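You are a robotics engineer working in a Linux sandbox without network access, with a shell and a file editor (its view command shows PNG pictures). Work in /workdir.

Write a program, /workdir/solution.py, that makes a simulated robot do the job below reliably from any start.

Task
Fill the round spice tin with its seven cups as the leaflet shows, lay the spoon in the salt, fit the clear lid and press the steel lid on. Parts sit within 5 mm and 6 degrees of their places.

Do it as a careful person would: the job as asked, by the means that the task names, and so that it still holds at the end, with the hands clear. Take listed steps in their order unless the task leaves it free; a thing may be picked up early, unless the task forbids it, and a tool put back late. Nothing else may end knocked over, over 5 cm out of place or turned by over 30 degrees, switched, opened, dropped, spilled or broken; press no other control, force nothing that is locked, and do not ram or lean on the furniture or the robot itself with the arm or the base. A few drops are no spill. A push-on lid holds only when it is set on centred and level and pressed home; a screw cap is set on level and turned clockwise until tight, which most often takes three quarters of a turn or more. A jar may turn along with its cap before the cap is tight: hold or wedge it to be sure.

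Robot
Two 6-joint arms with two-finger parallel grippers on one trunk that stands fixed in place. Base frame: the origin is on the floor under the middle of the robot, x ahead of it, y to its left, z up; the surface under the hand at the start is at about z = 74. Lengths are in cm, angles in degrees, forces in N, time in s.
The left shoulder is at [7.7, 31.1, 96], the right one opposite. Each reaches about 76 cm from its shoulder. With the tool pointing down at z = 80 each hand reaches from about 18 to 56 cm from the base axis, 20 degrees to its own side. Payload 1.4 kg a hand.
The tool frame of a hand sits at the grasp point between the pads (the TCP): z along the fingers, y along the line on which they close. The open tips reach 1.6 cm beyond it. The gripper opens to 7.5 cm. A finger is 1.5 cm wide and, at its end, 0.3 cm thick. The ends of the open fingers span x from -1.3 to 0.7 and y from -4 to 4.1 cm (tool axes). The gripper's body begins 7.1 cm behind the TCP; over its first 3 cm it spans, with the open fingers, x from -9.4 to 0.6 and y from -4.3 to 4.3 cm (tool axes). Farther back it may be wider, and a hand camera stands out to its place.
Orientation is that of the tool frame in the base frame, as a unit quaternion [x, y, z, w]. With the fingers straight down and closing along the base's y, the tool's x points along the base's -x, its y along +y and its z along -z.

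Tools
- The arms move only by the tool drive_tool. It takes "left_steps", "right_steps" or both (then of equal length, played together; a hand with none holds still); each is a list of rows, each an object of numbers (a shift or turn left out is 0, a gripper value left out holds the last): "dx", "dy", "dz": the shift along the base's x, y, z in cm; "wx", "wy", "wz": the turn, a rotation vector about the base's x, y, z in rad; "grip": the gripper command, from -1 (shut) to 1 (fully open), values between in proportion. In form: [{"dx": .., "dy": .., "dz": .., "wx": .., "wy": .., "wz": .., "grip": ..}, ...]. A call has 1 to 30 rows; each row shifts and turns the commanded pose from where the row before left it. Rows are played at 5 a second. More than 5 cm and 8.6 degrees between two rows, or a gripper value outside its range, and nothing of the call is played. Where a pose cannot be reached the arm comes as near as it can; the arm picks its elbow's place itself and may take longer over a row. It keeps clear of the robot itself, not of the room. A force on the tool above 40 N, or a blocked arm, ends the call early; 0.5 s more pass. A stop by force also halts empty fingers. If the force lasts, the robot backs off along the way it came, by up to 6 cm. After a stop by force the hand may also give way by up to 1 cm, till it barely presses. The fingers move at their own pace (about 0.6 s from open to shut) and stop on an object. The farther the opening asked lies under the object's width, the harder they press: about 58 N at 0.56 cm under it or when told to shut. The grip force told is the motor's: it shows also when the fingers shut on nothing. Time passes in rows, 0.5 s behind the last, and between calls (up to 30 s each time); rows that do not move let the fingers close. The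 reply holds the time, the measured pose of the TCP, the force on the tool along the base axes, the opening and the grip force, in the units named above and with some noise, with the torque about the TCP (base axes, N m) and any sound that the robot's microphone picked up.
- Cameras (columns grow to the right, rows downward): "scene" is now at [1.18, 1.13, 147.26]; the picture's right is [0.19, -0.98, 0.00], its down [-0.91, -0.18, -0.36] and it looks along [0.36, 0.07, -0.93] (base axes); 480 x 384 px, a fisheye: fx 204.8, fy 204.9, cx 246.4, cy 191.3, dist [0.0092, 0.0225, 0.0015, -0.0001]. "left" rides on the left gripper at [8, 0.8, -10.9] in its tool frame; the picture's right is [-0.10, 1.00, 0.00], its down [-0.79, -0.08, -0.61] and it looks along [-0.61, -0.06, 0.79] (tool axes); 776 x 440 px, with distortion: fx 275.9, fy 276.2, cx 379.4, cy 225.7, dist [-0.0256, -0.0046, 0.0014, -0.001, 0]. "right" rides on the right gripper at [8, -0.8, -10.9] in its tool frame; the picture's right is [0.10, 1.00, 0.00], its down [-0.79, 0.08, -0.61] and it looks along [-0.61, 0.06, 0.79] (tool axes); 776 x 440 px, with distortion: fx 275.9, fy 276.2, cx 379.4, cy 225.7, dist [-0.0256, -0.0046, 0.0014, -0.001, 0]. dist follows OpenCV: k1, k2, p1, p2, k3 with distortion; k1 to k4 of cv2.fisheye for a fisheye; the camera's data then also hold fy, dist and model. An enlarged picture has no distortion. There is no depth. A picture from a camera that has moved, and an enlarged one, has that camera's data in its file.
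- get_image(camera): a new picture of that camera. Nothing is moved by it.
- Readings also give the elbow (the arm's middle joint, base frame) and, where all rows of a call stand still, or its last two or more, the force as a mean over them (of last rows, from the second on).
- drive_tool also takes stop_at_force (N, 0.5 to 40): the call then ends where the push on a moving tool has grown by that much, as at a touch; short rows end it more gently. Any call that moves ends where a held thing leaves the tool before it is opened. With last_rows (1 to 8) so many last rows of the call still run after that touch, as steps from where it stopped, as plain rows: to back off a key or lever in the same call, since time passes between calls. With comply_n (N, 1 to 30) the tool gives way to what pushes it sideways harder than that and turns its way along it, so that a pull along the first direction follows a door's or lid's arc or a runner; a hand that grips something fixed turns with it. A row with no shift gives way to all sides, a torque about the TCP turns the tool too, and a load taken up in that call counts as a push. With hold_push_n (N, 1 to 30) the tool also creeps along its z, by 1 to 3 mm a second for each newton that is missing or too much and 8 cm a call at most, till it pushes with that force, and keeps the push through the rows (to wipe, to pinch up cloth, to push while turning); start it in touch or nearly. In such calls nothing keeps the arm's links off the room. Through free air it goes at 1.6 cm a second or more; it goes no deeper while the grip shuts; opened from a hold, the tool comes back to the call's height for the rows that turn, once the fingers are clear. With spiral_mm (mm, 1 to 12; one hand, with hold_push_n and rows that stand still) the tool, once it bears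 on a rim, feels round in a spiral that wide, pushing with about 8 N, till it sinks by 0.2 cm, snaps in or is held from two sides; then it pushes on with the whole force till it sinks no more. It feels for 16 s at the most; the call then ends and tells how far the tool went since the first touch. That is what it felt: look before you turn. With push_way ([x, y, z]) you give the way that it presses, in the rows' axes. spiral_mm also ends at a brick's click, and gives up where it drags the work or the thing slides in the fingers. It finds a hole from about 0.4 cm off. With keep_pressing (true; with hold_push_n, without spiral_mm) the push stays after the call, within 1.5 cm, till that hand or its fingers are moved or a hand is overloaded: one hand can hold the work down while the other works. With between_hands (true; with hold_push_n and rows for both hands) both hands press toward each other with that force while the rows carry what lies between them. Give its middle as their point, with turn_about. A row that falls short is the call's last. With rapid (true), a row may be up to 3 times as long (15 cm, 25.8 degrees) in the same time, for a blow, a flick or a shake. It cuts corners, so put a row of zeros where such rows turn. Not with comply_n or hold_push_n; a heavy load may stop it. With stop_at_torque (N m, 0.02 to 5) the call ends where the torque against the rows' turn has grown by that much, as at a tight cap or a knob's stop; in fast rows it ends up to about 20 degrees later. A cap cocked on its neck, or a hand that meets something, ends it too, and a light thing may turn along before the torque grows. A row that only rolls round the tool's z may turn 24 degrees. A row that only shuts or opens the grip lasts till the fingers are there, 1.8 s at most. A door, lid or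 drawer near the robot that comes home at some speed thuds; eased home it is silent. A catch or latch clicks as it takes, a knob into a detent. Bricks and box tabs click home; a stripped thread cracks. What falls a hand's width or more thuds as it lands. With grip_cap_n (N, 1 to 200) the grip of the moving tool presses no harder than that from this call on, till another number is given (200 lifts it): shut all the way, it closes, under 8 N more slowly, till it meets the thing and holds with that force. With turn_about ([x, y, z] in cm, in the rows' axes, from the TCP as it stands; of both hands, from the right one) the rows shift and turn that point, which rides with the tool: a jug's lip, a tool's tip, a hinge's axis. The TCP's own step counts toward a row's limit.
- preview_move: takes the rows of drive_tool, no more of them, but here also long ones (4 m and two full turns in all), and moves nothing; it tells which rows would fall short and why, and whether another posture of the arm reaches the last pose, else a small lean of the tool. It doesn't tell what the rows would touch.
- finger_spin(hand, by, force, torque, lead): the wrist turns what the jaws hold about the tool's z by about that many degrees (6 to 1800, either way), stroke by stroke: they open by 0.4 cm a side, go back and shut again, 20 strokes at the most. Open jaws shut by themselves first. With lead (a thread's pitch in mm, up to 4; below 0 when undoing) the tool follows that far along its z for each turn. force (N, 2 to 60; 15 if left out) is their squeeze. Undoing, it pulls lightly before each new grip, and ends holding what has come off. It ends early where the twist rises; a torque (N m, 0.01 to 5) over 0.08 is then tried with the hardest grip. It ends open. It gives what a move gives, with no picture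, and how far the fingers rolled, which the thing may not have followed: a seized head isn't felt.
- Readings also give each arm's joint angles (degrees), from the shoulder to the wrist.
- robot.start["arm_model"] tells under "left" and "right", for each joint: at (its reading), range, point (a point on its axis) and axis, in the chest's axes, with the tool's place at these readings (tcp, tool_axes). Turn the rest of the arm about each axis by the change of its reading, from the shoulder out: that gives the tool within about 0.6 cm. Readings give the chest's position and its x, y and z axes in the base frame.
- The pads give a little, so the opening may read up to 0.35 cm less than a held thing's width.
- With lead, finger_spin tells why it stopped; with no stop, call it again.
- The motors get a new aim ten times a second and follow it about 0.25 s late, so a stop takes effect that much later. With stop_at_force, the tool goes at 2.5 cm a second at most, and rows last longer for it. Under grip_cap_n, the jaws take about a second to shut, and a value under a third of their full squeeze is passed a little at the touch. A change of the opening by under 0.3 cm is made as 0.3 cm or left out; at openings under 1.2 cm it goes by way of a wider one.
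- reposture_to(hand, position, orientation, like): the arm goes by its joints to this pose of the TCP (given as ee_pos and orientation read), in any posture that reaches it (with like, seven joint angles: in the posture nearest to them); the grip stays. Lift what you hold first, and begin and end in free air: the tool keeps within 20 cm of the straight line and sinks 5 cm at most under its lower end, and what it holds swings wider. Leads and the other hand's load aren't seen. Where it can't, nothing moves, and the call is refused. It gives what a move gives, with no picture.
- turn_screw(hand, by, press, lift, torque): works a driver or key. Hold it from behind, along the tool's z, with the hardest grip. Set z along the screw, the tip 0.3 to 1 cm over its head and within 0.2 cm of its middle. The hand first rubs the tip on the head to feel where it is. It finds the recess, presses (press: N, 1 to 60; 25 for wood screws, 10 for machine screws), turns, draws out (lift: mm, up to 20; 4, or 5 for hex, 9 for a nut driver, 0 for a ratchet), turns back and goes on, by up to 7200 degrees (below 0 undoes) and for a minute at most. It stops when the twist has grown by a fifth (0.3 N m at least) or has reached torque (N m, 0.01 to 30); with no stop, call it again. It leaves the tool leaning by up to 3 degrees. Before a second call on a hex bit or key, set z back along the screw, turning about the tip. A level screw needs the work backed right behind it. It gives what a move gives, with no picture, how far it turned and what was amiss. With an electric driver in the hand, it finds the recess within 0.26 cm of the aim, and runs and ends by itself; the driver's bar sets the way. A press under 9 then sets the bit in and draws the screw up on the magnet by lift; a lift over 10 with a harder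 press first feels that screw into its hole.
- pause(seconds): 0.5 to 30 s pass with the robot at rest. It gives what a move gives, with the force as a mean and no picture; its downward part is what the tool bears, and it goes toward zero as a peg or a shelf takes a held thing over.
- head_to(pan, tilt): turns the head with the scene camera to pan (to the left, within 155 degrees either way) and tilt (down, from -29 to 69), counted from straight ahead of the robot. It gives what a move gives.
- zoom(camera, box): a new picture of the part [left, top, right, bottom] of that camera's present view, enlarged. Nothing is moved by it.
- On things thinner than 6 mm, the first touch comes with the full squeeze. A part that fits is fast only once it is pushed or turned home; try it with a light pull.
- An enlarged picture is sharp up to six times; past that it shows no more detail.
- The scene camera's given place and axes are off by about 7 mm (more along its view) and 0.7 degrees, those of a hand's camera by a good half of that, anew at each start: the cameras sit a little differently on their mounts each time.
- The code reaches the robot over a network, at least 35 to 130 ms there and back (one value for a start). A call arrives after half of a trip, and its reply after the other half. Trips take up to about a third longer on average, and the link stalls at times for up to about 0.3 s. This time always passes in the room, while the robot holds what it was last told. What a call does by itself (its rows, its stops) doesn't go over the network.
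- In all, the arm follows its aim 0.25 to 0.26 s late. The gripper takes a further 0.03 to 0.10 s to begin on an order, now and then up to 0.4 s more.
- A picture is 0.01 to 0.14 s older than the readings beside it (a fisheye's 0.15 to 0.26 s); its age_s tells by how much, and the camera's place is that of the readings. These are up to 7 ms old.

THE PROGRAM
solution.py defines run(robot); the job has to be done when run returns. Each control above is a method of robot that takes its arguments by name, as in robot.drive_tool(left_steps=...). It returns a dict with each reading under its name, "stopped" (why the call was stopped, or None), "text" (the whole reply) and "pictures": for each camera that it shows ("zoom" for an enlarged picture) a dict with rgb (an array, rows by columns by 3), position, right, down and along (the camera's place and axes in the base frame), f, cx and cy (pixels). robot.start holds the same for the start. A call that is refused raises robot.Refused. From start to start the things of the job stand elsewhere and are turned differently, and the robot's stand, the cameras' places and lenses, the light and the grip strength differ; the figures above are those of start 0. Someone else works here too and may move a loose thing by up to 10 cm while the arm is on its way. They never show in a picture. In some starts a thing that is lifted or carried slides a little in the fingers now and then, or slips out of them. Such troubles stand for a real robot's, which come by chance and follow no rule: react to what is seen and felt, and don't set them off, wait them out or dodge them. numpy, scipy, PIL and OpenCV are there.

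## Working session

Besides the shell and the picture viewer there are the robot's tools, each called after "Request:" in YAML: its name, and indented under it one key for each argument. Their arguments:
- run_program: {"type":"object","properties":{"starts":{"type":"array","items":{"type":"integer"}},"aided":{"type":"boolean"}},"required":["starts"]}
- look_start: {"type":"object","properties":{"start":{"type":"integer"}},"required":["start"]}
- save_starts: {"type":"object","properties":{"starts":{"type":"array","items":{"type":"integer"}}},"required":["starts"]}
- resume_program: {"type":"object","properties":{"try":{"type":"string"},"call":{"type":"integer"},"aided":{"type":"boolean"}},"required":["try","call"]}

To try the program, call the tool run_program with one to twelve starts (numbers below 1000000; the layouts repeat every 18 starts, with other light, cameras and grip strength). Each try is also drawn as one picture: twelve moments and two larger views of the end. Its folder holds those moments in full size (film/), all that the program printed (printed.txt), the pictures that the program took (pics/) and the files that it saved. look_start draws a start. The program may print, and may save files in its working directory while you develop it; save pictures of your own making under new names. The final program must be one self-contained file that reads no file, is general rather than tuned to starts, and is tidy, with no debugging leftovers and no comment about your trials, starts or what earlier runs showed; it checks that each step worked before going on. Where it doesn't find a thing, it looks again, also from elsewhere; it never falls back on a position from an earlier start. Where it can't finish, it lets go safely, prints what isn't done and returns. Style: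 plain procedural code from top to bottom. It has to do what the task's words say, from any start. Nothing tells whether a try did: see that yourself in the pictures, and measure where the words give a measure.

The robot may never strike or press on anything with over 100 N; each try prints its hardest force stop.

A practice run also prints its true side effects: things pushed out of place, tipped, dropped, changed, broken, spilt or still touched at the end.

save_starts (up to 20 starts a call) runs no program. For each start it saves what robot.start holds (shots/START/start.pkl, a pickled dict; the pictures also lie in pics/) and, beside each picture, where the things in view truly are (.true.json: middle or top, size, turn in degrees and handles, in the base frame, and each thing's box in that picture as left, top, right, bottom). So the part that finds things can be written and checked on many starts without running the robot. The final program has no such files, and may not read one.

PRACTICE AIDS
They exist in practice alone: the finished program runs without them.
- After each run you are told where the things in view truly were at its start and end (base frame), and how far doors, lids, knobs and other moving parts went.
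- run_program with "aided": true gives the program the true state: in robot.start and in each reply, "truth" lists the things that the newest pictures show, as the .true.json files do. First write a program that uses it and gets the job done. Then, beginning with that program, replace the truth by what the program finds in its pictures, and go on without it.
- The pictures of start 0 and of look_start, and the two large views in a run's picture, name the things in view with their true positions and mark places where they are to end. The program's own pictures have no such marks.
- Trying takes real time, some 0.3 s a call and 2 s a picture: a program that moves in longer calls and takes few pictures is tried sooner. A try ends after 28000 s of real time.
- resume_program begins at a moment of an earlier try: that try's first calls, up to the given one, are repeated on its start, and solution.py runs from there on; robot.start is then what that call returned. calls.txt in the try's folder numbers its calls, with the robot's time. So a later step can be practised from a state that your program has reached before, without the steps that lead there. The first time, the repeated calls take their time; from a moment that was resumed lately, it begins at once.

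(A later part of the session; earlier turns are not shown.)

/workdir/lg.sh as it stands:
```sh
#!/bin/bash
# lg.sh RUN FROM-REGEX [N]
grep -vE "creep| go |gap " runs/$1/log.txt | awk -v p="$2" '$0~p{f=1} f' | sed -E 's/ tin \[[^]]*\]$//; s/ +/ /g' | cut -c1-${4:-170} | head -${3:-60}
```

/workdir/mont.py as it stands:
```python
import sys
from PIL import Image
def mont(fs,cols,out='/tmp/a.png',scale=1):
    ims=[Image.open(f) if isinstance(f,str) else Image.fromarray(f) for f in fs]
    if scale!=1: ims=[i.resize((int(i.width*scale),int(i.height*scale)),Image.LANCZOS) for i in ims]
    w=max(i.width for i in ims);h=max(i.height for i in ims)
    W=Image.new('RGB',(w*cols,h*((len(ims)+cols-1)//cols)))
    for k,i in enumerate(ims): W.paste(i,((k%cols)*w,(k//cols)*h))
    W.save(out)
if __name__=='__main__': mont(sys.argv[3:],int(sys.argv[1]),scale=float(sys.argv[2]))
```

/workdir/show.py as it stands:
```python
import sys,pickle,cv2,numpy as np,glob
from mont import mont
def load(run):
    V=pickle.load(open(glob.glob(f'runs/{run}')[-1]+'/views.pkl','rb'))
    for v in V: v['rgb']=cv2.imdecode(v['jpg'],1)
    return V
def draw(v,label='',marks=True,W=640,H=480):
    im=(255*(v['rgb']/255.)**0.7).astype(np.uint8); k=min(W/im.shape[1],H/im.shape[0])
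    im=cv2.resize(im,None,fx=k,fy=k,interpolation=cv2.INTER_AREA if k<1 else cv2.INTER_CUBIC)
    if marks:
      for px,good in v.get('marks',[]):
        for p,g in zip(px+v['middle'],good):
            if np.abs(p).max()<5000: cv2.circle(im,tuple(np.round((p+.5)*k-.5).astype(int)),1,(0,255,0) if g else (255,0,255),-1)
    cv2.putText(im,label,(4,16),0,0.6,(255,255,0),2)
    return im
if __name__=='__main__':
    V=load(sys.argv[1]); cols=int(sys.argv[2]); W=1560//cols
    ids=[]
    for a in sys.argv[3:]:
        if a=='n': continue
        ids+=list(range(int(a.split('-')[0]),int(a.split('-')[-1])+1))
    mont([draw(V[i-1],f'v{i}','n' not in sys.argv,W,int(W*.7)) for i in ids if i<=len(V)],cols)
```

Request:
run_program:
  starts: [18,19,22,25]
  aided: true

```text
start 18: the program ran to its end; ended at 1880 s after 1506 calls; force stops 0; side effects: none; picture: runs/018_start18/film.png
truly, at the start (base frame, cm): round spice tin middle [43.5, -12.0, 77.4], turned -90.0 degrees; salt cup middle [27.2, 22.9, 76.8], turned -97.0 degrees; turmeric cup middle [37.8, 16.3, 76.8], turned 177.0 degrees; chilli cup middle [59.4, 26.2, 76.0], turned -12.0 degrees; fennel cup middle [49.0, 7.5, 76.8], turned -90.0 degrees; mustard cup middle [27.6, 31.8, 76.5], turned 11.0 degrees; coriander cup middle [49.8, 27.8, 76.8], turned -106.0 degrees; cumin cup middle [51.0, 17.7, 76.8], turned 158.0 degrees; little spice spoon middle [27.7, 3.9, 75.2], turned 149.0 degrees; clear inner lid middle [34.7, -56.6, 75.5], turned 24.0 degrees; spice tin lid middle [46.3, -33.1, 76.1], turned 89.0 degrees; grey drying mat middle [41.5, -41.5, 74.2], turned -91.0 degrees; square beech board middle [40.0, 16.5, 74.4], turned -90.0 degrees; spice tin leaflet middle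 [72.5, -15.3, 87.3], turned -88.0 degrees
truly, at the end (base frame, cm): round spice tin middle [39.6, -11.4, 77.4], turned -90.0 degrees; salt cup middle [40.2, -11.6, 76.3], turned 147.0 degrees; turmeric cup middle [45.5, -11.3, 76.3], turned 107.0 degrees; fennel cup middle [36.7, -6.2, 76.3], turned 2.0 degrees; mustard cup middle [34.0, -11.4, 76.3], turned -176.0 degrees; cumin cup middle [43.0, -16.3, 76.3], turned 99.0 degrees; little spice spoon middle [40.6, -11.6, 76.9], turned -89.0 degrees; spice tin lid middle [39.6, -11.4, 81.5], turned -160.0 degrees; grey drying mat middle [41.5, -41.5, 74.2], turned -91.0 degrees
Done.

start 19: the program ran to its end; ended at 655 s after 567 calls; force stops 0; side effects: none; picture: runs/018_start19/film.png
truly, at the start (base frame, cm): round spice tin middle [49.1, -12.8, 77.4], turned -84.0 degrees; salt cup middle [34.3, 18.3, 76.5], turned -48.0 degrees; turmeric cup middle [47.7, 31.9, 76.5], turned 2.0 degrees; chilli cup middle [66.3, 16.6, 76.4], turned -93.0 degrees; fennel cup middle [59.0, 7.5, 76.8], turned -90.0 degrees; mustard cup middle [57.6, 28.3, 76.8], turned -30.0 degrees; coriander cup middle [50.7, 19.7, 76.8], turned 88.0 degrees; cumin cup middle [59.0, 16.5, 76.8], turned -90.0 degrees; little spice spoon middle [40.2, 5.7, 75.2], turned -105.0 degrees; clear inner lid middle [47.0, -58.9, 75.5], turned -140.0 degrees; spice tin lid middle [53.8, -33.9, 76.1], turned -179.0 degrees; grey drying mat middle [52.9, -44.2, 74.2], turned -92.0 degrees; square beech board middle [50.0, 16.5, 74.4], turned -90.0 degrees
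truly, at the end (base frame, cm): round spice tin middle [49.1, -12.7, 77.4], turned -84.0 degrees; salt cup middle [49.3, -12.6, 76.3], turned -88.0 degrees; turmeric cup middle [47.7, 31.9, 76.5], turned 2.0 degrees; chilli cup middle [66.3, 16.6, 76.4], turned -93.0 degrees; fennel cup middle [46.2, -7.8, 76.3], turned -12.0 degrees; mustard cup middle [57.6, 28.3, 76.8], turned -30.0 degrees; coriander cup middle [50.7, 19.7, 76.8], turned 88.0 degrees; cumin cup middle [59.0, 16.5, 76.8], turned -90.0 degrees; little spice spoon middle [40.2, 5.7, 75.2], turned -105.0 degrees; clear inner lid middle [47.0, -58.9, 75.5], turned -140.0 degrees; spice tin lid middle [53.8, -33.9, 76.1], turned -179.0 degrees
Not done: the cups in the tin, the spoon in the salt, the clear lid fitted, the steel lid set on, the steel lid pressed home

start 22: the program ran to its end; ended at 275 s after 171 calls; force stops 0; side effects: none; picture: runs/018_start22/film.png
truly, at the start (base frame, cm): round spice tin middle [43.5, -7.0, 77.4], turned -90.0 degrees; salt cup middle [25.2, 21.7, 76.6], turned 74.0 degrees; turmeric cup middle [49.9, 37.2, 76.5], turned -21.0 degrees; chilli cup middle [56.2, 28.6, 76.4], turned -114.0 degrees; fennel cup middle [49.0, 12.5, 76.8], turned -90.0 degrees; mustard cup middle [30.2, 32.1, 76.8], turned -147.0 degrees; coriander cup middle [38.8, 21.2, 76.8], turned 44.0 degrees; cumin cup middle [57.4, 14.9, 76.0], turned -79.0 degrees; little spice spoon middle [30.2, 6.4, 75.0], turned -117.0 degrees; clear inner lid middle [30.8, -51.6, 75.5], turned 17.0 degrees; spice tin lid middle [44.8, -28.9, 76.1], turned 94.0 degrees; square beech board middle [40.0, 21.5, 74.4], turned -90.0 degrees; grey drying mat middle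 [40.7, -37.8, 74.2], turned -86.0 degrees; spice tin leaflet middle [73.7, -8.1, 87.3], turned -90.0 degrees
truly, at the end (base frame, cm): round spice tin middle [43.5, -7.0, 77.4], turned -90.0 degrees; salt cup middle [25.2, 21.7, 76.6], turned 74.0 degrees; turmeric cup middle [49.9, 37.2, 76.5], turned -21.0 degrees; chilli cup middle [56.2, 28.6, 76.4], turned -114.0 degrees; fennel cup middle [49.0, 12.5, 76.8], turned -90.0 degrees; mustard cup middle [30.2, 32.1, 76.8], turned -147.0 degrees; coriander cup middle [38.8, 21.2, 76.8], turned 44.0 degrees; cumin cup middle [57.4, 14.9, 76.0], turned -79.0 degrees; little spice spoon middle [30.2, 6.4, 75.0], turned -117.0 degrees; clear inner lid middle [30.8, -51.6, 75.5], turned 17.0 degrees; spice tin lid middle [44.8, -28.9, 76.1], turned 94.0 degrees; grey drying mat middle [40.7, -37.8, 74.2], turned -86.0 degrees
Not done: the cups in the tin, the spoon in the salt, the clear lid fitted, the steel lid set on, the steel lid pressed home

start 25: the program ran to its end; ended at 1201 s after 934 calls; force stops 0; side effects: none; picture: runs/018_start25/film.png
truly, at the start (base frame, cm): round spice tin middle [50.5, -23.7, 77.4], turned -90.0 degrees; salt cup middle [49.9, -0.6, 76.8], turned -90.0 degrees; turmeric cup middle [38.6, 10.6, 76.8], turned -172.0 degrees; chilli cup middle [70.3, 12.7, 76.0], turned -151.0 degrees; fennel cup middle [63.2, 1.5, 76.8], turned -180.0 degrees; mustard cup middle [38.2, 21.0, 76.8], turned -169.0 degrees; coriander cup middle [50.4, 12.9, 76.8], turned -56.0 degrees; cumin cup middle [58.9, 8.4, 76.8], turned -90.0 degrees; little spice spoon middle [43.1, -4.7, 75.2], turned -128.0 degrees; clear inner lid middle [41.9, -71.8, 75.5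], turned 173.0 degrees; spice tin lid middle [53.1, -49.2, 76.1], turned 21.0 degrees; square beech board middle [49.9, 8.4, 74.4], turned -90.0 degrees
truly, at the end (base frame, cm): round spice tin middle [50.6, -23.7, 77.4], turned -90.0 degrees; salt cup middle [50.6, -23.8, 76.3], turned -121.0 degrees; turmeric cup middle [56.5, -24.0, 76.3], turned 118.0 degrees; fennel cup middle [48.0, -18.7, 76.3], turned -110.0 degrees; mustard cup middle [45.0, -23.6, 76.3], turned 91.0 degrees; coriander cup middle [47.8, -28.8, 76.3], turned 4.0 degrees; cumin cup middle [53.6, -28.7, 76.3], turned 116.0 degrees; little spice spoon middle [50.6, -23.8, 76.9], turned -91.0 degrees; spice tin lid middle [50.6, -23.7, 81.4], turned 51.0 degrees; grey drying mat middle [52.5, -56.7, 74.2], turned -92.0 degrees
Done.
```

```bash
cd /workdir; ./lg.sh 018_start25 "==== clear" 80 260 | grep -vE "fingers|cups "| cut -c1-260
```

```text
1007.4 v149 ==== clear inner lid right pitch 25 yaw 0 w 2.0 [0.25 0. 2.14] room 0.60 [ 41.57 -72.24 74.97] -50 -> [ 50.19 -24.16 78.7 ] 30 TIN
1021.5 v150 fix [ 0.01 0.28 -0.38] [ 0.84 -0.29 0. ] cover 0.96
1026.8 v151 fix [0.06 0.04 0. ] [0.04 0.01 0. ] cover 0.89
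1026.8 v151 stage 3.50 0.17 est [ 41.65 -72.1 78.29]
1026.8 v151 truth [ 41.59 -72.26 74.85] 0 173.00
1029.0 v152 fix [ 0.1 0.11 -0.02] [-0.09 0.04 -0. ] cover 0.87
1029.0 v152 stage 1.60 0.20 est [ 41.63 -72.09 76.27]
1029.0 v152 truth [ 41.59 -72.26 74.85] 0 173.00
1031.2 v153 fix [ 0. 0.03 -0.02] [0.07 0.01 0. ] cover 0.86
1031.2 v153 stage 1.60 0.10 est [ 41.61 -72.16 76.41]
1031.2 v153 truth [ 41.59 -72.26 74.85] 0 173.00
1037.0 v153 truth [ 41.59 -72.26 74.95] 0 174.00
1043.7 v153 truth [ 41.79 -72.46 79.95] 1 174.00
1043.7 v154 held [-0.04 0. 0.03] [-0.08 -0. -0. ] cover 0.84 2.07
1049.5 v155 fix [-0.08 -0.14 0.07] [-0.57 0.1 0. ] cover 0.76
1049.5 v156 held [ 0.01 0. -0.01] [ 0.04 -0.01 0. ] cover 0.74 2.07
1049.5 v156 room now 0.54 short -0.05 45.00
1052.9 v157 fix [ 0.01 -0.08 -0.05] [-0.35 0.09 -0.4 ] cover 0.77
1052.9 v158 held [ 0. -0. 0.] [-0.02 0.06 -0. ] cover 0.81 2.07
1052.9 v158 stage 6.50 0.07 est [ 50.12 -24.18 85.25]
1052.9 v158 truth [ 50.19 -24.16 85.25] 0 -91.00
1057.1 v159 fix [-0.05 0.17 0.03] [ 0.26 -0.15 0.3 ] cover 0.72
1057.1 v159 stage 3.30 0.11 est [ 50.1 -24.12 81.8 ]
1057.1 v159 truth [ 50.19 -24.16 81.85] 0 -91.00
1064.3 v159 down [ 0.02 -0.14 0.07] est [ 50.21 -24.31 78.72]
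1064.3 v159 truth [ 50.29 -24.26 78.75] 0 -91.00
1066.1 v159 truth [ 50.29 -24.26 78.65] 0 -91.00
1072.8 v159 truth [ 50.29 -24.26 78.65] 0 -91.00
1081.1 v160 ON TIN 0.71 [ 0.1 -0.09 -0.07] 0.05 True
1081.1 v161 ==== spice tin lid right pitch 15 yaw 0 w 2.0 [0.17 0. 2.23] room 0.60 [ 52.86 -49.79 75.68] -25 -> [ 50.23 -24.2 81.25] 5 TIN
1089.0 v162 fix [ 0.11 -0.07 -0.15] [ 0.13 -0.13 0. ] cover 0.88
1095.3 v163 fix [0.07 0.16 0.02] [ 0.03 0.16 -0. ] cover 0.87
1095.3 v163 stage 3.50 0.25 est [ 52.96 -49.58 78.92]
1095.3 v163 truth [ 52.83 -49.7 75.85] 0 21.00
1097.6 v164 fix [ 0.03 0.04 -0.02] [-0.09 -0.04 0. ] cover 0.84
1097.6 v164 stage 1.60 0.21 est [ 52.81 -49.62 77.02]
1097.6 v164 truth [ 52.83 -49.7 75.85] 0 21.00
1098.9 v165 fix [ 0.02 0.05 -0.02] [ 0.01 0.12 -0. ] cover 0.85
1098.9 v165 stage 1.60 0.07 est [ 52.81 -49.75 77.14]
1098.9 v165 truth [ 52.83 -49.7 75.85] 0 21.00
1104.6 v165 truth [ 52.83 -49.8 75.85] 0 21.00
1111.3 v165 truth [ 52.83 -49.8 80.65] 0 22.00
1111.3 v166 held [ 0.09 0.01 -0.02] [ 0.02 -0.34 -0. ] cover 0.90 2.07
1115.3 v167 held [-0. 0.01 0. ] [-0.09 0. -0. ] cover 0.85 2.07
1116.5 v168 lid seen 0.80 tin 0.50 [-0.05 0.02 0. ]
1116.5 v168 fix [ 0.05 -0.04 -0.02] [-0.36 -0.46 -0. ] cover 0.85
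1116.5 v168 stage 6.50 0.31 est [ 50.52 -24.25 88.24]
1116.5 v168 truth [ 50.53 -24.3 88.35] 1 51.00
1123.1 v169 lid seen 0.79 tin 0.47 [-0.06 0.02 -0. ]
1123.1 v169 fix [-0.03 0.04 0.02] [-0.01 0.19 -0. ] cover 0.85
1123.1 v169 stage 3.30 0.05 est [ 50.24 -24.2 84.47]
1123.1 v169 truth [ 50.33 -24.2 84.55] 1 51.00
1131.0 v170 held [-0. -0.01 -0.01] [ 0.04 -0.12 -0. ] cover 0.86 2.07
1131.0 v170 lid down [ 0.01 -0.06 -0.09] [-0.06 -0.14] [-2.5, -0.6, -0.6]
1131.0 v170 truth [ 50.33 -24.2 81.25] 0 51.00
1133.3 v170 truth [ 50.33 -24.2 81.25] 0 51.00
1137.4 v170 truth [ 50.33 -24.2 81.25] 0 51.00
1145.8 v171 ON TIN 0.94 [-0.02 -0.01 -0.08] 0.13 True
1145.8 v171 ==== spice tin lid right pitch 10 yaw 0 w 2.0 [0.11 0. 2.24] room 0.60 [ 50.21 -24.21 81.17] 5 -> [ 50.21 -24.21 81.17] 5 TIN
1152.4 v172 fix [ 0.05 -0.1 0.04] [-0.59 -0.14 -0. ] cover 0.98
1159.4 v173 fix [0.02 0. 0. ] [-0.01 0.01 -0. ] cover 0.94
1159.4 v173 stage 3.50 0.12 est [ 50.17 -24.14 84.43]
1159.4 v173 truth [ 50.33 -24.2 81.25] 0 51.00
1161.8 v174 fix [-0.01 0. -0. ] [-0.02 0.09 -0. ] cover 0.93
1161.8 v174 stage 1.60 0.08 est [ 50.18 -24.14 82.69]
1161.8 v174 truth [ 50.33 -24.2 81.25] 0 51.00
1170.5 v174 PRESS 3 [-0.1 0.04 1.85] 10.27 [3.8, 0.0, 7.2] None ["right joints allow a turn about the tool's z of: [120.0, -120.0]"]
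1170.5 v174 truth [ 50.33 -24.2 81.25] 0 51.00
1176.1 v174 PRESS 30 [-0.11 0.07 1.35] 10.95 [-5.8, -1.4, 30.2] None ["right joints allow a turn about the tool's z of: [120.0, -120.0]", 'heard: snap']
1176.1 v174 truth [ 50.23 -24.2 81.15] 0 51.00
1181.7 v174 PRESS 30 [-0.15 0.08 1.16] 10.83 [-6.5, -1.6, 30.7] None ["right joints allow a turn about the tool's z of: [120.0, -120.0]"]
1181.7 v174 truth [ 50.23 -24.2 81.15] 0 51.00
1187.4 v174 PRESS 3 [-0.09 0.04 1.7 ] 11.07 [-4.4, 0.0, 6.2] None ["right joints allow a turn about the tool's z of: [120.0, -120.0]"]
1187.4 v174 truth [ 50.23 -24.2 81.15] 0 51.00
1187.4 v174 truth [ 50.23 -24.2 81.15] 0 51.00
1192.9 v174 truth [ 50.23 -24.2 81.15] 0 51.00
1201.3 v175 ON TIN 0.94 [-0.06 0.05 -0.11] 0.16 True
1201.3 v175 END mem 369 cpu 125.73
```

```bash
cd /workdir && for s in 22 19 18; do echo == $s; ./lg.sh 018_start$s . 4000 200 | grep -E "====|NOT SEEN|HELD|FAIL|AGAIN|FALL|STOPPED|END|ON TIN|Error" | sed -E 's/pitch //; s/ w [0-9.]+ \[[^]]*\]//' | cut -c1-130 | head -48; done
```

```text
== 22
 20.3 v1 ==== salt cup right 20 yaw 0 room 0.60 [24.38 22.48 78.4 ] 71 -> [43.33 -6.65 78.6 ] 30 TIN
 56.5 v4 HELD UP 2.08
 73.9 v5 ==== salt cup right 20 yaw 0 room 0.60 [24.38 22.48 78.4 ] 71 -> [43.31 -6.64 78.6 ] 30 TIN
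 96.4 v8 HELD UP 2.24
 113.9 v9 ==== salt cup right 20 yaw 0 room 0.60 [24.38 22.5 78.4 ] 71 -> [43.35 -6.65 78.6 ] 30 TIN
 136.6 v12 HELD UP 2.06
 153.9 v13 ==== salt cup right 20 yaw 0 room 0.60 [24.37 22.47 78.4 ] 71 -> [43.31 -6.63 78.6 ] 30 TIN
 176.2 v16 HELD UP 2.01
 193.7 v17 ==== salt cup right 20 yaw 0 room 0.60 [24.37 22.47 78.4 ] 71 -> [43.3 -6.65 78.6 ] 30 TIN
 216.5 v19 HELD UP 1.96
 234.2 v20 ==== salt cup right 20 yaw 0 room 0.60 [24.37 22.47 78.4 ] 71 -> [43.3 -6.63 78.6 ] 30 TIN
 256.2 v22 HELD UP 2.37
 273.8 v23 END mem 342 cpu 34.76
== 19
 15.3 v1 ==== salt cup right 25 yaw 0 room 0.60 [34.39 17.59 78.4 ] 61 -> [ 49.06 -13.43 78.6 ] 20 TIN
 120.3 v22 ==== fennel cup right 45 yaw 0 room 0.40 [59.39 6.52 78.8 ] 30 -> [46.26 -8.5 78.6 ] 110 TIN
 220.3 v45 ==== fennel cup right 10 yaw 0 room 0.60 [47.13 -8.57 78.3 ] -60 -> [46.57 -8.66 78.6 ] -60 TIN
 309.0 v62 ==== chilli cup left 45 yaw 0 room -0.17 [67.68 15.62 78.4 ] -15 -> [52.32 -8.55 78.6 ] -45 TIN
 350.8 v70 NOT SEEN 0.28 [ 0.09 0.02 -0.5 ]
 367.9 v71 ==== chilli cup left 45 yaw 0 room -0.16 [67.66 15.62 78.4 ] -15 -> [52.34 -8.56 78.6 ] -45 TIN
 392.6 v76 NOT SEEN 0.26 [0.08 0.12 0.08]
 407.1 v77 ==== fennel cup right 10 yaw 0 room 0.60 [46.78 -8.89 78.3 ] -45 -> [46.56 -8.67 78.6 ] -60 TIN
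 440.1 v84 HELD UP 1.10
 457.0 v85 ==== chilli cup left 45 yaw 0 room -0.14 [67.68 15.62 78.4 ] -15 -> [52.35 -8.56 78.6 ] -45 TIN
 479.0 v88 NOT SEEN 0.36 [ 0.43 -0.4 0.58]
 497.1 v89 ==== chilli cup left 45 yaw 0 room -0.15 [67.71 15.64 78.4 ] -15 -> [52.37 -8.56 78.6 ] -45 TIN
 526.2 v95 NOT SEEN 0.26 [-0.19 -0.51 0.8 ]
 541.7 v96 ==== chilli cup left 45 yaw 0 room -0.15 [67.71 15.64 78.4 ] -15 -> [52.35 -8.56 78.6 ] -45 TIN
 588.3 v103 NOT SEEN 0.25 [ 0.05 -0.27 -0.66]
 606.5 v104 ==== chilli cup left 45 yaw 0 room -0.15 [67.66 15.62 78.4 ] -15 -> [52.3 -8.53 78.6 ] -45 TIN
 636.9 v108 NOT SEEN 0.26 [-0.9 -0.24 -0.24]
 654.0 v109 END mem 370 cpu 67.00
== 18
 15.3 v1 ==== salt cup right 20 yaw 0 room 0.59 [26.3 22.11 78.4 ] 70 -> [ 42.39 -13.26 78.6 ] 25 TIN
 50.8 v4 HELD UP 0.50
 67.8 v5 ==== salt cup left 30 yaw 0 room 0.60 [26.18 22. 78.8 ] 55 -> [ 42.38 -13.24 78.6 ] -50 TIN
 149.2 v22 ==== fennel cup right 30 yaw 0 room 0.60 [48.04 6.36 78.8 ] 40 -> [39.53 -8.3 78.6 ] 115 TIN
 235.4 v42 ==== chilli cup left 20 yaw 0 room 0.60 [58.57 25.07 78. ] -5 -> [43.53 5.96 78.8 ] -30 STOP
 296.6 v48 ==== chilli cup right 35 yaw 0 room 0.58 [43.65 5.8 78.8 ] 45 -> [45.26 -8.3 78.6 ] 50 TIN
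 372.3 v63 ==== turmeric cup right 40 yaw 0 room 0.49 [36.79 15.28 78.8 ] 55 -> [ 48.15 -13.22 78.6 ] -15 TIN
 451.0 v80 ==== cumin cup left 45 yaw 0 room 0.42 [50.02 16.6 78.8 ] -15 -> [ 45.23 -18.31 78.6 ] -75 TIN
 528.8 v96 ==== coriander cup left 15 yaw 0 room 0.60 [48.91 26.76 78.8 ] -5 -> [ 25.63 -15.45 78. ] -65 STOP
 596.0 v103 ==== coriander cup right 5 yaw 0 room 0.30 [ 25.99 -15.06 78. ] 35 -> [ 39.48 -18.2 78.6 ] 55 TIN
 673.5 v120 ==== mustard cup left 20 yaw 0 room 0.08 [26.66 31.6 78.4 ] 100 -> [ 36.5 -13.35 78.6 ] -85 TIN
 748.5 v140 HELD UP 0.65
 769.3 v141 ==== salt cup left 40 yaw 0 room 0.04 [ 39.14 -12.88 78.3 ] -148 -> [ 38.77 -12.64 78.6 ] 5 TIN
 822.8 v149 HELD UP 1.84
 843.6 v150 ==== salt cup right 15 yaw 0 room -0.01 [ 38.57 -13.01 78.3 ] 5 -> [ 38.8 -12.68 78.6 ] 50 TIN
 922.6 v163 ==== fennel cup right 0 yaw 0 room 0.11 [35.17 -7.78 78.3 ] -60 -> [35.68 -7.75 78.6 ] -50 TIN
 998.4 v176 ==== coriander cup right 10 yaw 0 room 0.08 [ 36.14 -18.12 78.3 ] -20 -> [ 35.94 -17.87 78.6 ] 65 TIN
1061.3 v182 ==== salt cup right 5 yaw 0 room -0.10 [ 38.55 -12.02 78.3 ] 60 -> [ 38.49 -12.36 78.6 ] 35 TIN
1091.9 v186 HELD UP 0.84
1110.4 v187 ==== salt cup right 10 yaw 0 room -0.07 [ 38.55 -12.03 78.3 ] 60 -> [ 38.5 -12.36 78.6 ] 35 TIN
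1185.6 v200 ==== coriander cup right 15 yaw 0 room -0.14 [ 36.05 -17.38 78.3 ] 15 -> [ 35.55 -17.64 78.6 ] -30 TIN
1232.4 v205 ==== coriander cup right 25 yaw 0 room -0.10 [ 36.02 -17.39 78.3 ] 55 -> [ 35.49 -17.64 78.6 ] -30 TIN
1285.9 v211 ==== coriander cup right 15 yaw 0 room 0.03 [ 36.01 -17.4 78.3 ] 60 -> [ 35.44 -17.56 78.6 ] 60 TIN
1400.9 v229 ==== little spice spoon right -5 yaw -180 room 0.46 [27.54 2.2 75.7 ] 145 -> [ 38.44 -11.26 77.35] -90 TIN
1478.4 v242 ==== little spice spoon left 30 yaw 0 room 0.31 [ 38.24 -11.43 77.48] -103 -> [ 38.43 -11.28 77.35] -90 TIN
1512.8 v246 NOT SEEN 0.20 [ 0.27 -0.27 0.59]
1530.9 v247 ==== little spice spoon left 25 yaw 0 room 0.28 [ 38.16 -11.46 77.56] -105 -> [ 38.4 -11.28 77.35] -90 TIN
1599.3 v255 ==== little spice spoon left 20 yaw 0 room -0.05 [ 38.58 -11.38 77.34] -79 -> [ 38.3 -11.37 77.35] -90 TIN
1642.3 v259 HELD UP 0.79
1662.6 v261 ==== clear inner lid right 0 yaw 0 room 0.60 [ 33.01 -57.71 75.06] -45 -> [ 38.29 -12.6 78.7 ] 30 TIN
1743.8 v276 ON TIN 0.85 [-0.02 0.17 0.13] 0.32 True
1743.8 v277 ==== spice tin lid right 0 yaw 0 room 0.60 [ 45.05 -34.4 75.67] -5 -> [ 38.34 -12.62 81.25] -60 TIN
1818.3 v287 ON TIN 0.93 [-0.09 0.04 0.15] 0.35 True
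1818.3 v287 ==== spice tin lid right 0 yaw 0 room 0.60 [ 38.25 -12.59 81.4 ] 120 -> [ 38.25 -12.59 81.4 ] 120 TIN
1880.2 v291 ON TIN 0.94 [-0.01 0.01 0.13] 0.36 True
1880.2 v291 END mem 386 cpu 202.35
```

```bash
cd /workdir && sed -n 1,200p runs/018_start22/log.txt | awk '$1>20 && $1<66' | sed -E 's/ tin \[[^]]*\]$//; s/ +/ /g' | cut -c1-130; echo; awk '$1>35 && $1<58' runs/018_start18/log.txt | sed -E 's/ tin \[[^]]*\]$//; s/ +/ /g' | cut -c1-130; head -c 600 runs/018_start22/calls.txt
```

```text
 20.3 v0 gap 7.50 7.50 0.00 [0.1, -1.3, 0.5]
 20.3 v1 cups [0.01 0.07 0.11 0.22 0.04 0.16 0.06] [0 3 4 5 1 6 2] [0.89 0.89 0.65 0.91 1. 0.7 0.73] [-0.05 0.03 0.02]
 20.3 v1 SURVEY [43.33 -6.65 80.8 ] 0.74
 20.3 v1 ==== salt cup right pitch 20 yaw 0 w 5.4 [-0.21 0. 0.75] room 0.60 [24.38 22.48 78.4 ] 71 -> [43.33 -6.65 78.6 ] 30 TIN
 49.1 v2 fingers right [ 0.25 -0.13 0.05] [0.48]
 49.1 v3 fix [-0.71 -0.1 -1.71] [-0.29 4.04 -0.04] cover 0.96
 51.4 v3 gap 7.50 7.50 0.00 [-0.3, -0.2, 0.3]
 52.4 v3 go 1 [ 0.12 -0.03 -0.06] 0.13
 53.7 v3 creep [0.01 0.11 0.13] [-0.3 -1.6 0.2]
 54.7 v3 creep [-0.09 -0.1 -0.21] [-1.8 -5.6 0.6]
 54.7 v4 fix [ 0.1 -0. -0.06] [ 0.28 -0.22 0.09] cover 0.97
 54.7 v4 stage 3.50 0.23 est [24.59 22.56 82.07]
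 54.7 v4 truth [25.03 22.05 78.6 ] 19 74.00
 54.7 v4 go 0 [-0.21 -0.07 0. ] 0.22
 55.7 v4 creep [-0.01 -0.03 -0.71] [ 0.1 -0.5 1. ]
 56.5 v4 creep [-0.08 -0.06 -1.38] [-0.1 -0.1 -0.1]
 56.5 v4 HELD UP 2.08
 56.5 v4 truth [25.03 22.05 78.6 ] 19 74.00
 57.8 v4 creep [-0.01 0.15 0.07] [ 0.4 2. -0.3]
 58.8 v4 creep [ 0.1 -0.16 -0.15] [ 0.2 0.2 -0.9]
 59.8 v4 creep [ 0.02 -0.04 -0.16] [ 0.9 0.9 -0.4]
 60.8 v4 creep [ 0.04 -0.05 -0.1 ] [1. 1.4 0.6]
 60.8 v4 truth [25.03 22.05 78.6 ] 19 74.00

 43.9 v2 fingers right [ 0.4 0.09 -0.16] [0.42]
 43.9 v3 fix [ 0.08 -1.59 -1.56] [ -1.67 -11.64 -0.98] cover 0.97
 46.0 v3 gap 7.50 7.51 0.10 [-0.3, 0.7, 0.8]
 47.1 v3 go 1 [-0.01 0.23 0.54] 0.32
 48.3 v3 creep [0.27 0.05 0.41] [1.9 4.1 0. ]
 48.3 v4 fix [ 0.49 -0.06 -0.13] [ 0.53 -0.68 0.02] cover 0.98
 48.3 v4 stage 3.50 0.31 est [26.52 22.07 81.38]
 48.3 v4 truth [26.09 21.64 78.8 ] 0 -97.00
 48.3 v4 go 0 [-0.22 0.05 0. ] 0.23
 49.6 v4 creep [ 0.07 -0.04 -0.3 ] [1.5 3.7 0.1]
 50.8 v4 creep [-0.01 -0.2 -0.46] [-1.6 -3. -0.1]
 50.8 v4 HELD UP 0.50
 50.8 v4 truth [26.09 21.64 78.8 ] 0 -97.00
 51.7 v4 creep [ 0.02 -0.04 -0. ] [-1.2 -4.3 0. ]
 52.7 v4 creep [0.03 0.07 0.12] [-0.6 -2. 1. ]
 53.7 v4 creep [-0.02 -0.12 -0.22] [-0.4 0.2 -0.6]
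 54.9 v4 creep [-0.08 0. 0.02] [-1.1 -3.2 -0.7]
 54.9 v4 truth [26.09 21.64 78.8 ] 0 -97.00
1 6.6 s drive_tool
2 7.8 s drive_tool
3 9.4 s drive_tool
4 16.1 s drive_tool
5 18.7 s drive_tool
6 20.3 s drive_tool
7 21.6 s head_to
8 22.7 s pause
9 22.8 s get_image
10 22.9 s zoom
11 23.0 s zoom
12 23.1 s zoom
13 23.2 s zoom
14 23.3 s zoom
15 23.5 s zoom
16 23.6 s zoom
17 23.7 s zoom
18 44.1 s drive_tool
19 49.1 s drive_tool
20 49.3 s zoom
21 49.6 s zoom
22 51.4 s drive_tool
23 52.4 s drive_tool
24 53.7 s drive_tool
25 54.7 s drive_tool
26 54.8 s zoom
27 55.7 s drive_tool
28 56.5 s drive_tool
29 57.8 s drive_tool
30 58.8 s drive_tool
31 59.8 s drive_tool
32 60.8 s drive_tool
33 67.5 s drive
```

View /workdir/runs/018_start22/film.png

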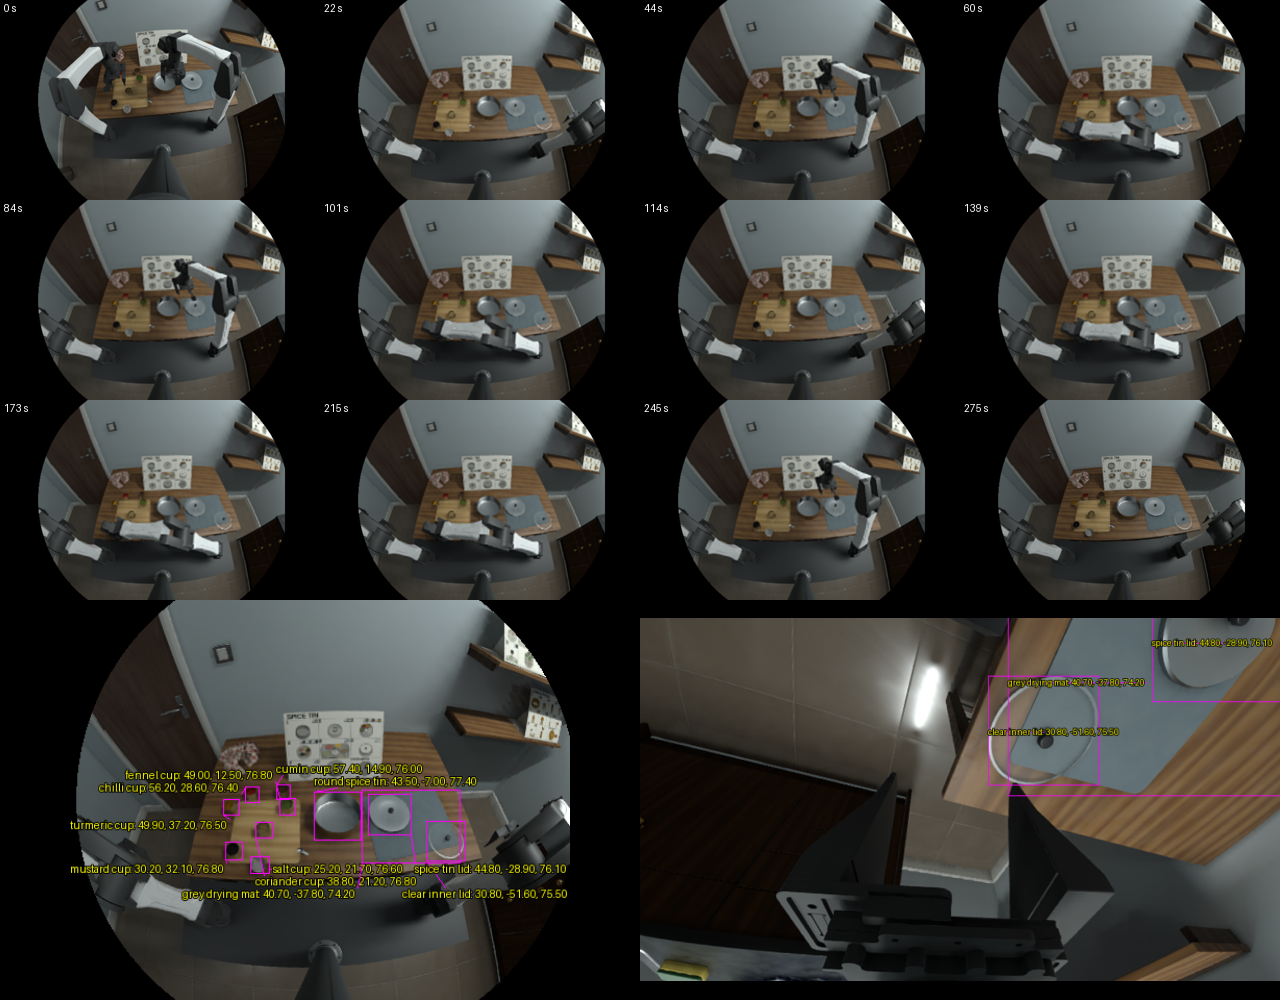

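```bash
cd /workdir && awk '$1>705 && $1<770' runs/018_start18/log.txt | grep -v " go " | sed -E 's/ +/ /g; s/, /,/g' | cut -c1-230; echo; awk '$1>185 && $1<221' runs/018_start19/log.txt | grep -v " go "| sed -E 's/ +/ /g; s/, /,/g' | cut -c1-170
```

```text
 712.5 v125 fix [-0.09 0.45 -0.39] [ 2.65 0.35 -0. ] cover 0.76
 712.5 v126 held [ 0. -0. 0.] [ 0.05 0.04 -0. ] cover 0.92 5.34
 712.5 v126 room now 0.10 short 0.75 -90.00
 715.6 v126 creep [-0.2 0.08 -0.13] [ 1.5 -0.7 -0.1]
 715.6 v127 fix [ 0.1 -0.13 -0.04] [ 0.01 -0.26 -1.41] cover 0.76
 715.6 v128 held [-0.02 0. 0.02] [-0.07 -0.16 -0. ] cover 0.91 5.34
 715.6 v128 stage 7.40 0.30 est [ 36.77 -13.44 85.73]
 715.6 v128 truth [ 36.85 -13.45 85.7 ] 0 -179.00 tin [43.5,-12.0,77.4]
 717.1 v129 fix [ 0.16 0.17 -0.05] [ 0.08 -0.06 0.21] cover 0.76
 717.1 v130 held [ 0.01 -0. -0.02] [ 0.1 0.08 -0. ] cover 0.95 5.34
 717.1 v130 stage 7.40 0.23 est [ 36.57 -13.16 85.39]
 717.1 v130 truth [ 36.55 -13.15 85.4 ] 0 -177.00 tin [43.5,-12.0,77.4]
 720.7 v131 fix [-0.06 -0.09 0.03] [-0.13 0.02 -0.16] cover 0.77
 720.7 v132 held [-0. -0. 0.01] [-0.04 -0.03 -0. ] cover 0.95 5.34
 720.7 v132 stage 7.40 0.20 est [ 36.33 -13.46 85.66]
 720.7 v132 truth [ 36.35 -13.55 85.7 ] 0 -178.00 tin [43.5,-12.0,77.4]
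 722.5 v132 creep [-0.07 0.11 -0.35] [ 3.5 -4.5 -0.1]
 723.7 v132 creep [ 0.08 -0.08 0.26] [ 0.4 -1.1 0.3]
 723.7 v133 fix [-0.07 -0.07 0.02] [ 0.04 0.02 -0.09] cover 0.75
 723.7 v134 held [ 0. -0. -0.] [-0. 0.04 -0. ] cover 0.90 5.34
 723.7 v134 stage 4.70 0.20 est [ 36.33 -13.29 82.75]
 723.7 v134 truth [ 36.35 -13.35 82.8 ] 1 -177.00 tin [43.5,-12.0,77.4]
 725.3 v135 fix [-0.05 0.02 -0.02] [ 0.05 -0.08 0.08] cover 0.76
 725.3 v136 held [-0. -0. 0.] [ 0. -0.04 -0. ] cover 0.89 5.34
 725.3 v136 stage 4.70 0.06 est [ 36.45 -13.33 82.93]
 725.3 v136 truth [ 36.45 -13.35 83. ] 0 -177.00 tin [43.5,-12.0,77.4]
 727.1 v136 creep [-0.15 0.06 -0.11] [ 2.9 -5.1 -0.2]
 728.1 v136 creep [-0.28 0.11 -0.03] [ 1.7 -1.5 -0.5]
 729.1 v136 creep [-0.17 0.23 -0.49] [0. 1. 0.5]
 730.3 v136 creep [-0.42 0.15 -0.25] [0.4 0.2 1.5]
 730.3 v137 fix [0.25 0.17 0.06] [ 0.03 -0.12 0.15] cover 0.69
 730.3 v137 stage 1.50 0.69 est [ 37.18 -13.35 80.08]
 730.3 v137 truth [ 37.25 -13.45 80.1 ] 1 -178.00 tin [43.5,-12.0,77.4]
 735.6 v138 fix [ 0.71 -0.01 0.16] [-0.18 -0.27 -1.5 ] cover 0.67
 735.6 v138 stage 1.50 0.67 est [ 37.14 -13.46 80.05]
 735.6 v138 truth [ 37.25 -13.75 80.1 ] 1 -177.00 tin [43.0,-11.9,77.4]
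 739.9 v139 fix [ 0.79 -0.06 -0.01] [ 0.01 -0.13 -0.93] cover 0.66
 739.9 v139 stage 1.50 0.73 est [ 37.22 -13.41 79.68]
 739.9 v139 truth [ 37.35 -13.75 79.7 ] 4 -176.00 tin [42.2,-11.9,77.4]
 741.2 v140 fix [ 0.74 -0.09 -0.05] [-0.03 -0.05 -0.33] cover 0.68
 741.2 v140 stage 1.50 0.73 est [ 37.22 -13.39 79.69]
 741.2 v140 truth [ 37.35 -13.75 79.7 ] 4 -175.00 tin [41.5,-11.8,77.4]
 747.5 v140 creep [ 0.02 -0.01 -0.33] [ 1.8 -0.9 1. ]
 748.5 v140 creep [ 0.08 0.02 -0.64] [1.9 2.6 4.8]
 748.5 v140 HELD UP 0.65
 748.5 v140 down [-0.08 -0.02 0.64] est [ 36.42 -13.37 79.69]
 748.5 v140 truth [ 37.35 -13.75 79.7 ] 4 -174.00 tin [40.6,-11.7,77.4]
 750.1 v140 gap 5.85 5.81 0.10 [2.1,1.1,4.1]
 750.1 v140 truth [ 37.45 -13.95 78.3 ] 0 -175.00 tin [40.5,-11.7,77.4]
 751.3 v140 creep [0.02 0. 0.41] [ 5.2 -2.4 1.4]
 752.3 v140 creep [ 0.55 -0.47 0.78] [ 0.2 1. -0.2]
 753.5 v140 creep [ 0.66 -0.58 0.72] [ 0.5 -0.1 -2.6]
 754.6 v140 creep [ 0.3 -0.21 0.1 ] [ 2.9 -2.4 -1.4]
 755.8 v140 creep [ 0.66 -0.12 -0.21] [ 7.3 -8. 0.1]
 757.0 v140 creep [0.35 0.06 0.04] [ 0.5 0.2 -0.6]
 757.0 v140 truth [ 37.35 -13.75 78.3 ] 0 -176.00 tin [39.8,-11.5,77.4]
 769.3 v140 gap 7.50 7.51 0.10 [1.7,0.1,-0.3]
 769.3 v141 cups [0.11 0.16 0.08 0.14 0.17 0.11 0.05] [5 6 1 2 4 3 0] [0.62 0.77 0.93 0.91 0.96 0.97 0.83] [ 0.03 -0.16 0. ]
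 769.3 v141 SURVEY [ 38.57 -12.68 80.8 ] 0.88 sal [ 0.56 -0.19] 0.62 fen [-0.44 -0.21] 0.75 chi [-0.16 0.08] 0.93 tur [0.13 0.16] 0.86 cum [ 0.18 -0.02] 0.91 cor [ 0.43 -0.29] 0.97 mus [ 0.77 -0.44] 0.83
 769.3 v141 ==== salt cup left pitch 40 yaw 0 w 5.4 [-0.13 0. 0.91] room 0.04 [ 39.14 -12.88 78.3 ] -148 -> [ 38.77 -12.64 78.6 ] 5 TIN

 185.5 v41 creep [-0.07 -0.02 -0.08] [1.5 0.7 0.7]
 187.2 v41 creep [ 0.17 -0.1 0.4 ] [ 0. 0.5 -0.5]
 188.2 v41 creep [0.08 0.03 0.27] [ 5.2 1. -0.6]
 189.2 v41 creep [ 0.13 -0.03 0.36] [-0.6 1.2 0.4]
 189.2 v42 fix [-0.02 -0.12 -0.04] [-0.06 -0.37 -0. ] cover 0.56
 189.2 v42 stage 1.50 0.21 est [46.15 -8.54 79.36]
 189.2 v42 truth [46.33 -8.46 79.4 ] 0 -10.00 tin [49.1,-12.8,77.4]
 193.9 v43 fix [ 0.07 -0.17 0.01] [ 0.62 0.29 -0. ] cover 0.56
 193.9 v43 stage 1.50 0.17 est [46.26 -8.67 79.73]
 193.9 v43 truth [46.43 -8.46 79.7 ] 0 -10.00 tin [49.1,-12.8,77.4]
 196.2 v44 fix [-0.03 -0.01 0.03] [ 0.03 -0.1 -0. ] cover 0.59
 196.2 v44 stage 1.50 0.03 est [46.3 -8.49 79.79]
 196.2 v44 truth [46.43 -8.26 79.7 ] 1 -11.00 tin [49.1,-12.8,77.4]
 197.4 v44 creep [-0.04 0.1 -0.23] [-0.6 -0.7 -0.6]
 198.3 v44 creep [ 0.08 0.03 -0.13] [ 3.9 0.5 -1.6]
 199.3 v44 creep [-0.35 0.15 -0.04] [ 5.8 0.3 -0.1]
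 200.3 v44 creep [-0.28 0. -0.16] [3.8 0.1 1. ]
 200.3 v44 down [ 0.28 -0. 0.16] est [46.55 -8.5 78.4 ]
 200.3 v44 truth [46.73 -8.46 78.3 ] 1 -11.00 tin [49.1,-12.7,77.4]
 202.1 v44 gap 5.85 5.83 0.00 [1.4,-0.6,0.7]
 202.1 v44 truth [46.73 -8.56 78.3 ] 0 -11.00 tin [49.1,-12.7,77.4]
 203.3 v44 creep [0.1 0.02 0.27] [ 2.9 1.2 -0.6]
 204.3 v44 creep [ 0.12 -0.11 -0.11] [ 2.2 0.6 -1. ]
 205.2 v44 creep [ 0.02 0.01 -0.21] [ 0. -0.1 -0.4]
 206.4 v44 creep [-0.19 -0.01 -0.26] [ 6.6 1.9 -1.2]
 207.6 v44 creep [ 0.09 -0.18 -0.07] [ 2.6 0.4 -1. ]
 208.8 v44 creep [-0.04 -0.08 -0.25] [ 0.7 0.8 -0.9]
 210.0 v44 creep [ 0. 0. -0.16] [ 0.4 -0.8 -1.6]
 210.0 v44 truth [46.73 -8.56 78.3 ] 0 -11.00 tin [49.1,-12.7,77.4]
 220.3 v44 gap 7.50 7.50 0.10 [0.5,-0.7,0.2]
 220.3 v45 cups [0.11 0.1 0.07 0.15 0.04 0.14 0.01] [5 3 2 4 1 6 0] [0.65 0.67 0.68 0.87 0.8 0.88 0.73] [0.02 0.02 0.02]
 220.3 v45 SURVEY [ 49.43 -13.62 80.8 ] 0.79 sal [0.23 0.15] 0.58 fen [0.57 0.09] 0.64
 220.3 v45 ==== fennel cup right pitch 10 yaw 0 w 5.4 [0.29 0. 0.71] room 0.60 [47.13 -8.57 78.3 ] -60 -> [46.57 -8.66 78.6 ] -60 TIN
```

```bash
cd /workdir && awk '$1>309 && $1<351' runs/018_start19/log.txt | grep -vE " go |creep"| sed -E 's/ tin \[[^]]*\]$//; s/ +/ /g' | cut -c1-150; python3 show.py 018_start19 3 63 64 65 67 70 38
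```

```text
 321.8 v63 fingers left [-0.18 0.09 0.8 ] [0.58]
 321.8 v64 fix [ 0.8 -1.15 0.83] [-0.58 -1.98 0.07] cover 0.99
 323.9 v64 gap 7.50 7.50 0.10 [-1.1, 0.5, 1.2]
 330.6 v65 fix [-0.94 0.02 -0.31] [ 0.09 0.02 -0.02] cover 1.00
 330.6 v65 stage 3.50 0.92 est [66.76 15.6 81.91]
 330.6 v65 truth [66.61 15.69 78.4 ] 11 -93.00
 335.0 v66 fix [ 1.09 -0.32 0.17] [ 0.37 0.26 -0.07] cover 0.87
 335.0 v66 stage 3.50 0.47 est [67.86 15.48 80.87]
 335.0 v66 truth [66.61 15.69 78.4 ] 11 -93.00
 338.2 v67 fix [-0.42 0.22 0.04] [-0.41 -0.41 0.07] cover 1.00
 338.2 v67 stage 3.50 0.75 est [67. 15.9 81.5]
 338.2 v67 truth [66.61 15.69 78.4 ] 11 -93.00
 341.5 v68 fix [0.38 0.03 0.12] [-0.01 -0.12 -0. ] cover 1.00
 341.5 v68 stage 3.50 0.26 est [67.89 15.63 82.32]
 341.5 v68 truth [66.61 15.69 78.4 ] 11 -93.00
 345.5 v69 fix [-0.54 0.31 -0.12] [ 0.06 0.15 -0.01] cover 0.98
 345.5 v69 stage 1.60 1.70 est [66.26 16. 77.69]
 345.5 v69 truth [66.61 15.69 78.4 ] 11 -93.00
 350.8 v70 NOT SEEN 0.28 [ 0.09 0.02 -0.5 ]
 350.8 v70 truth [66.61 15.69 78.4 ] 11 -93.00
```

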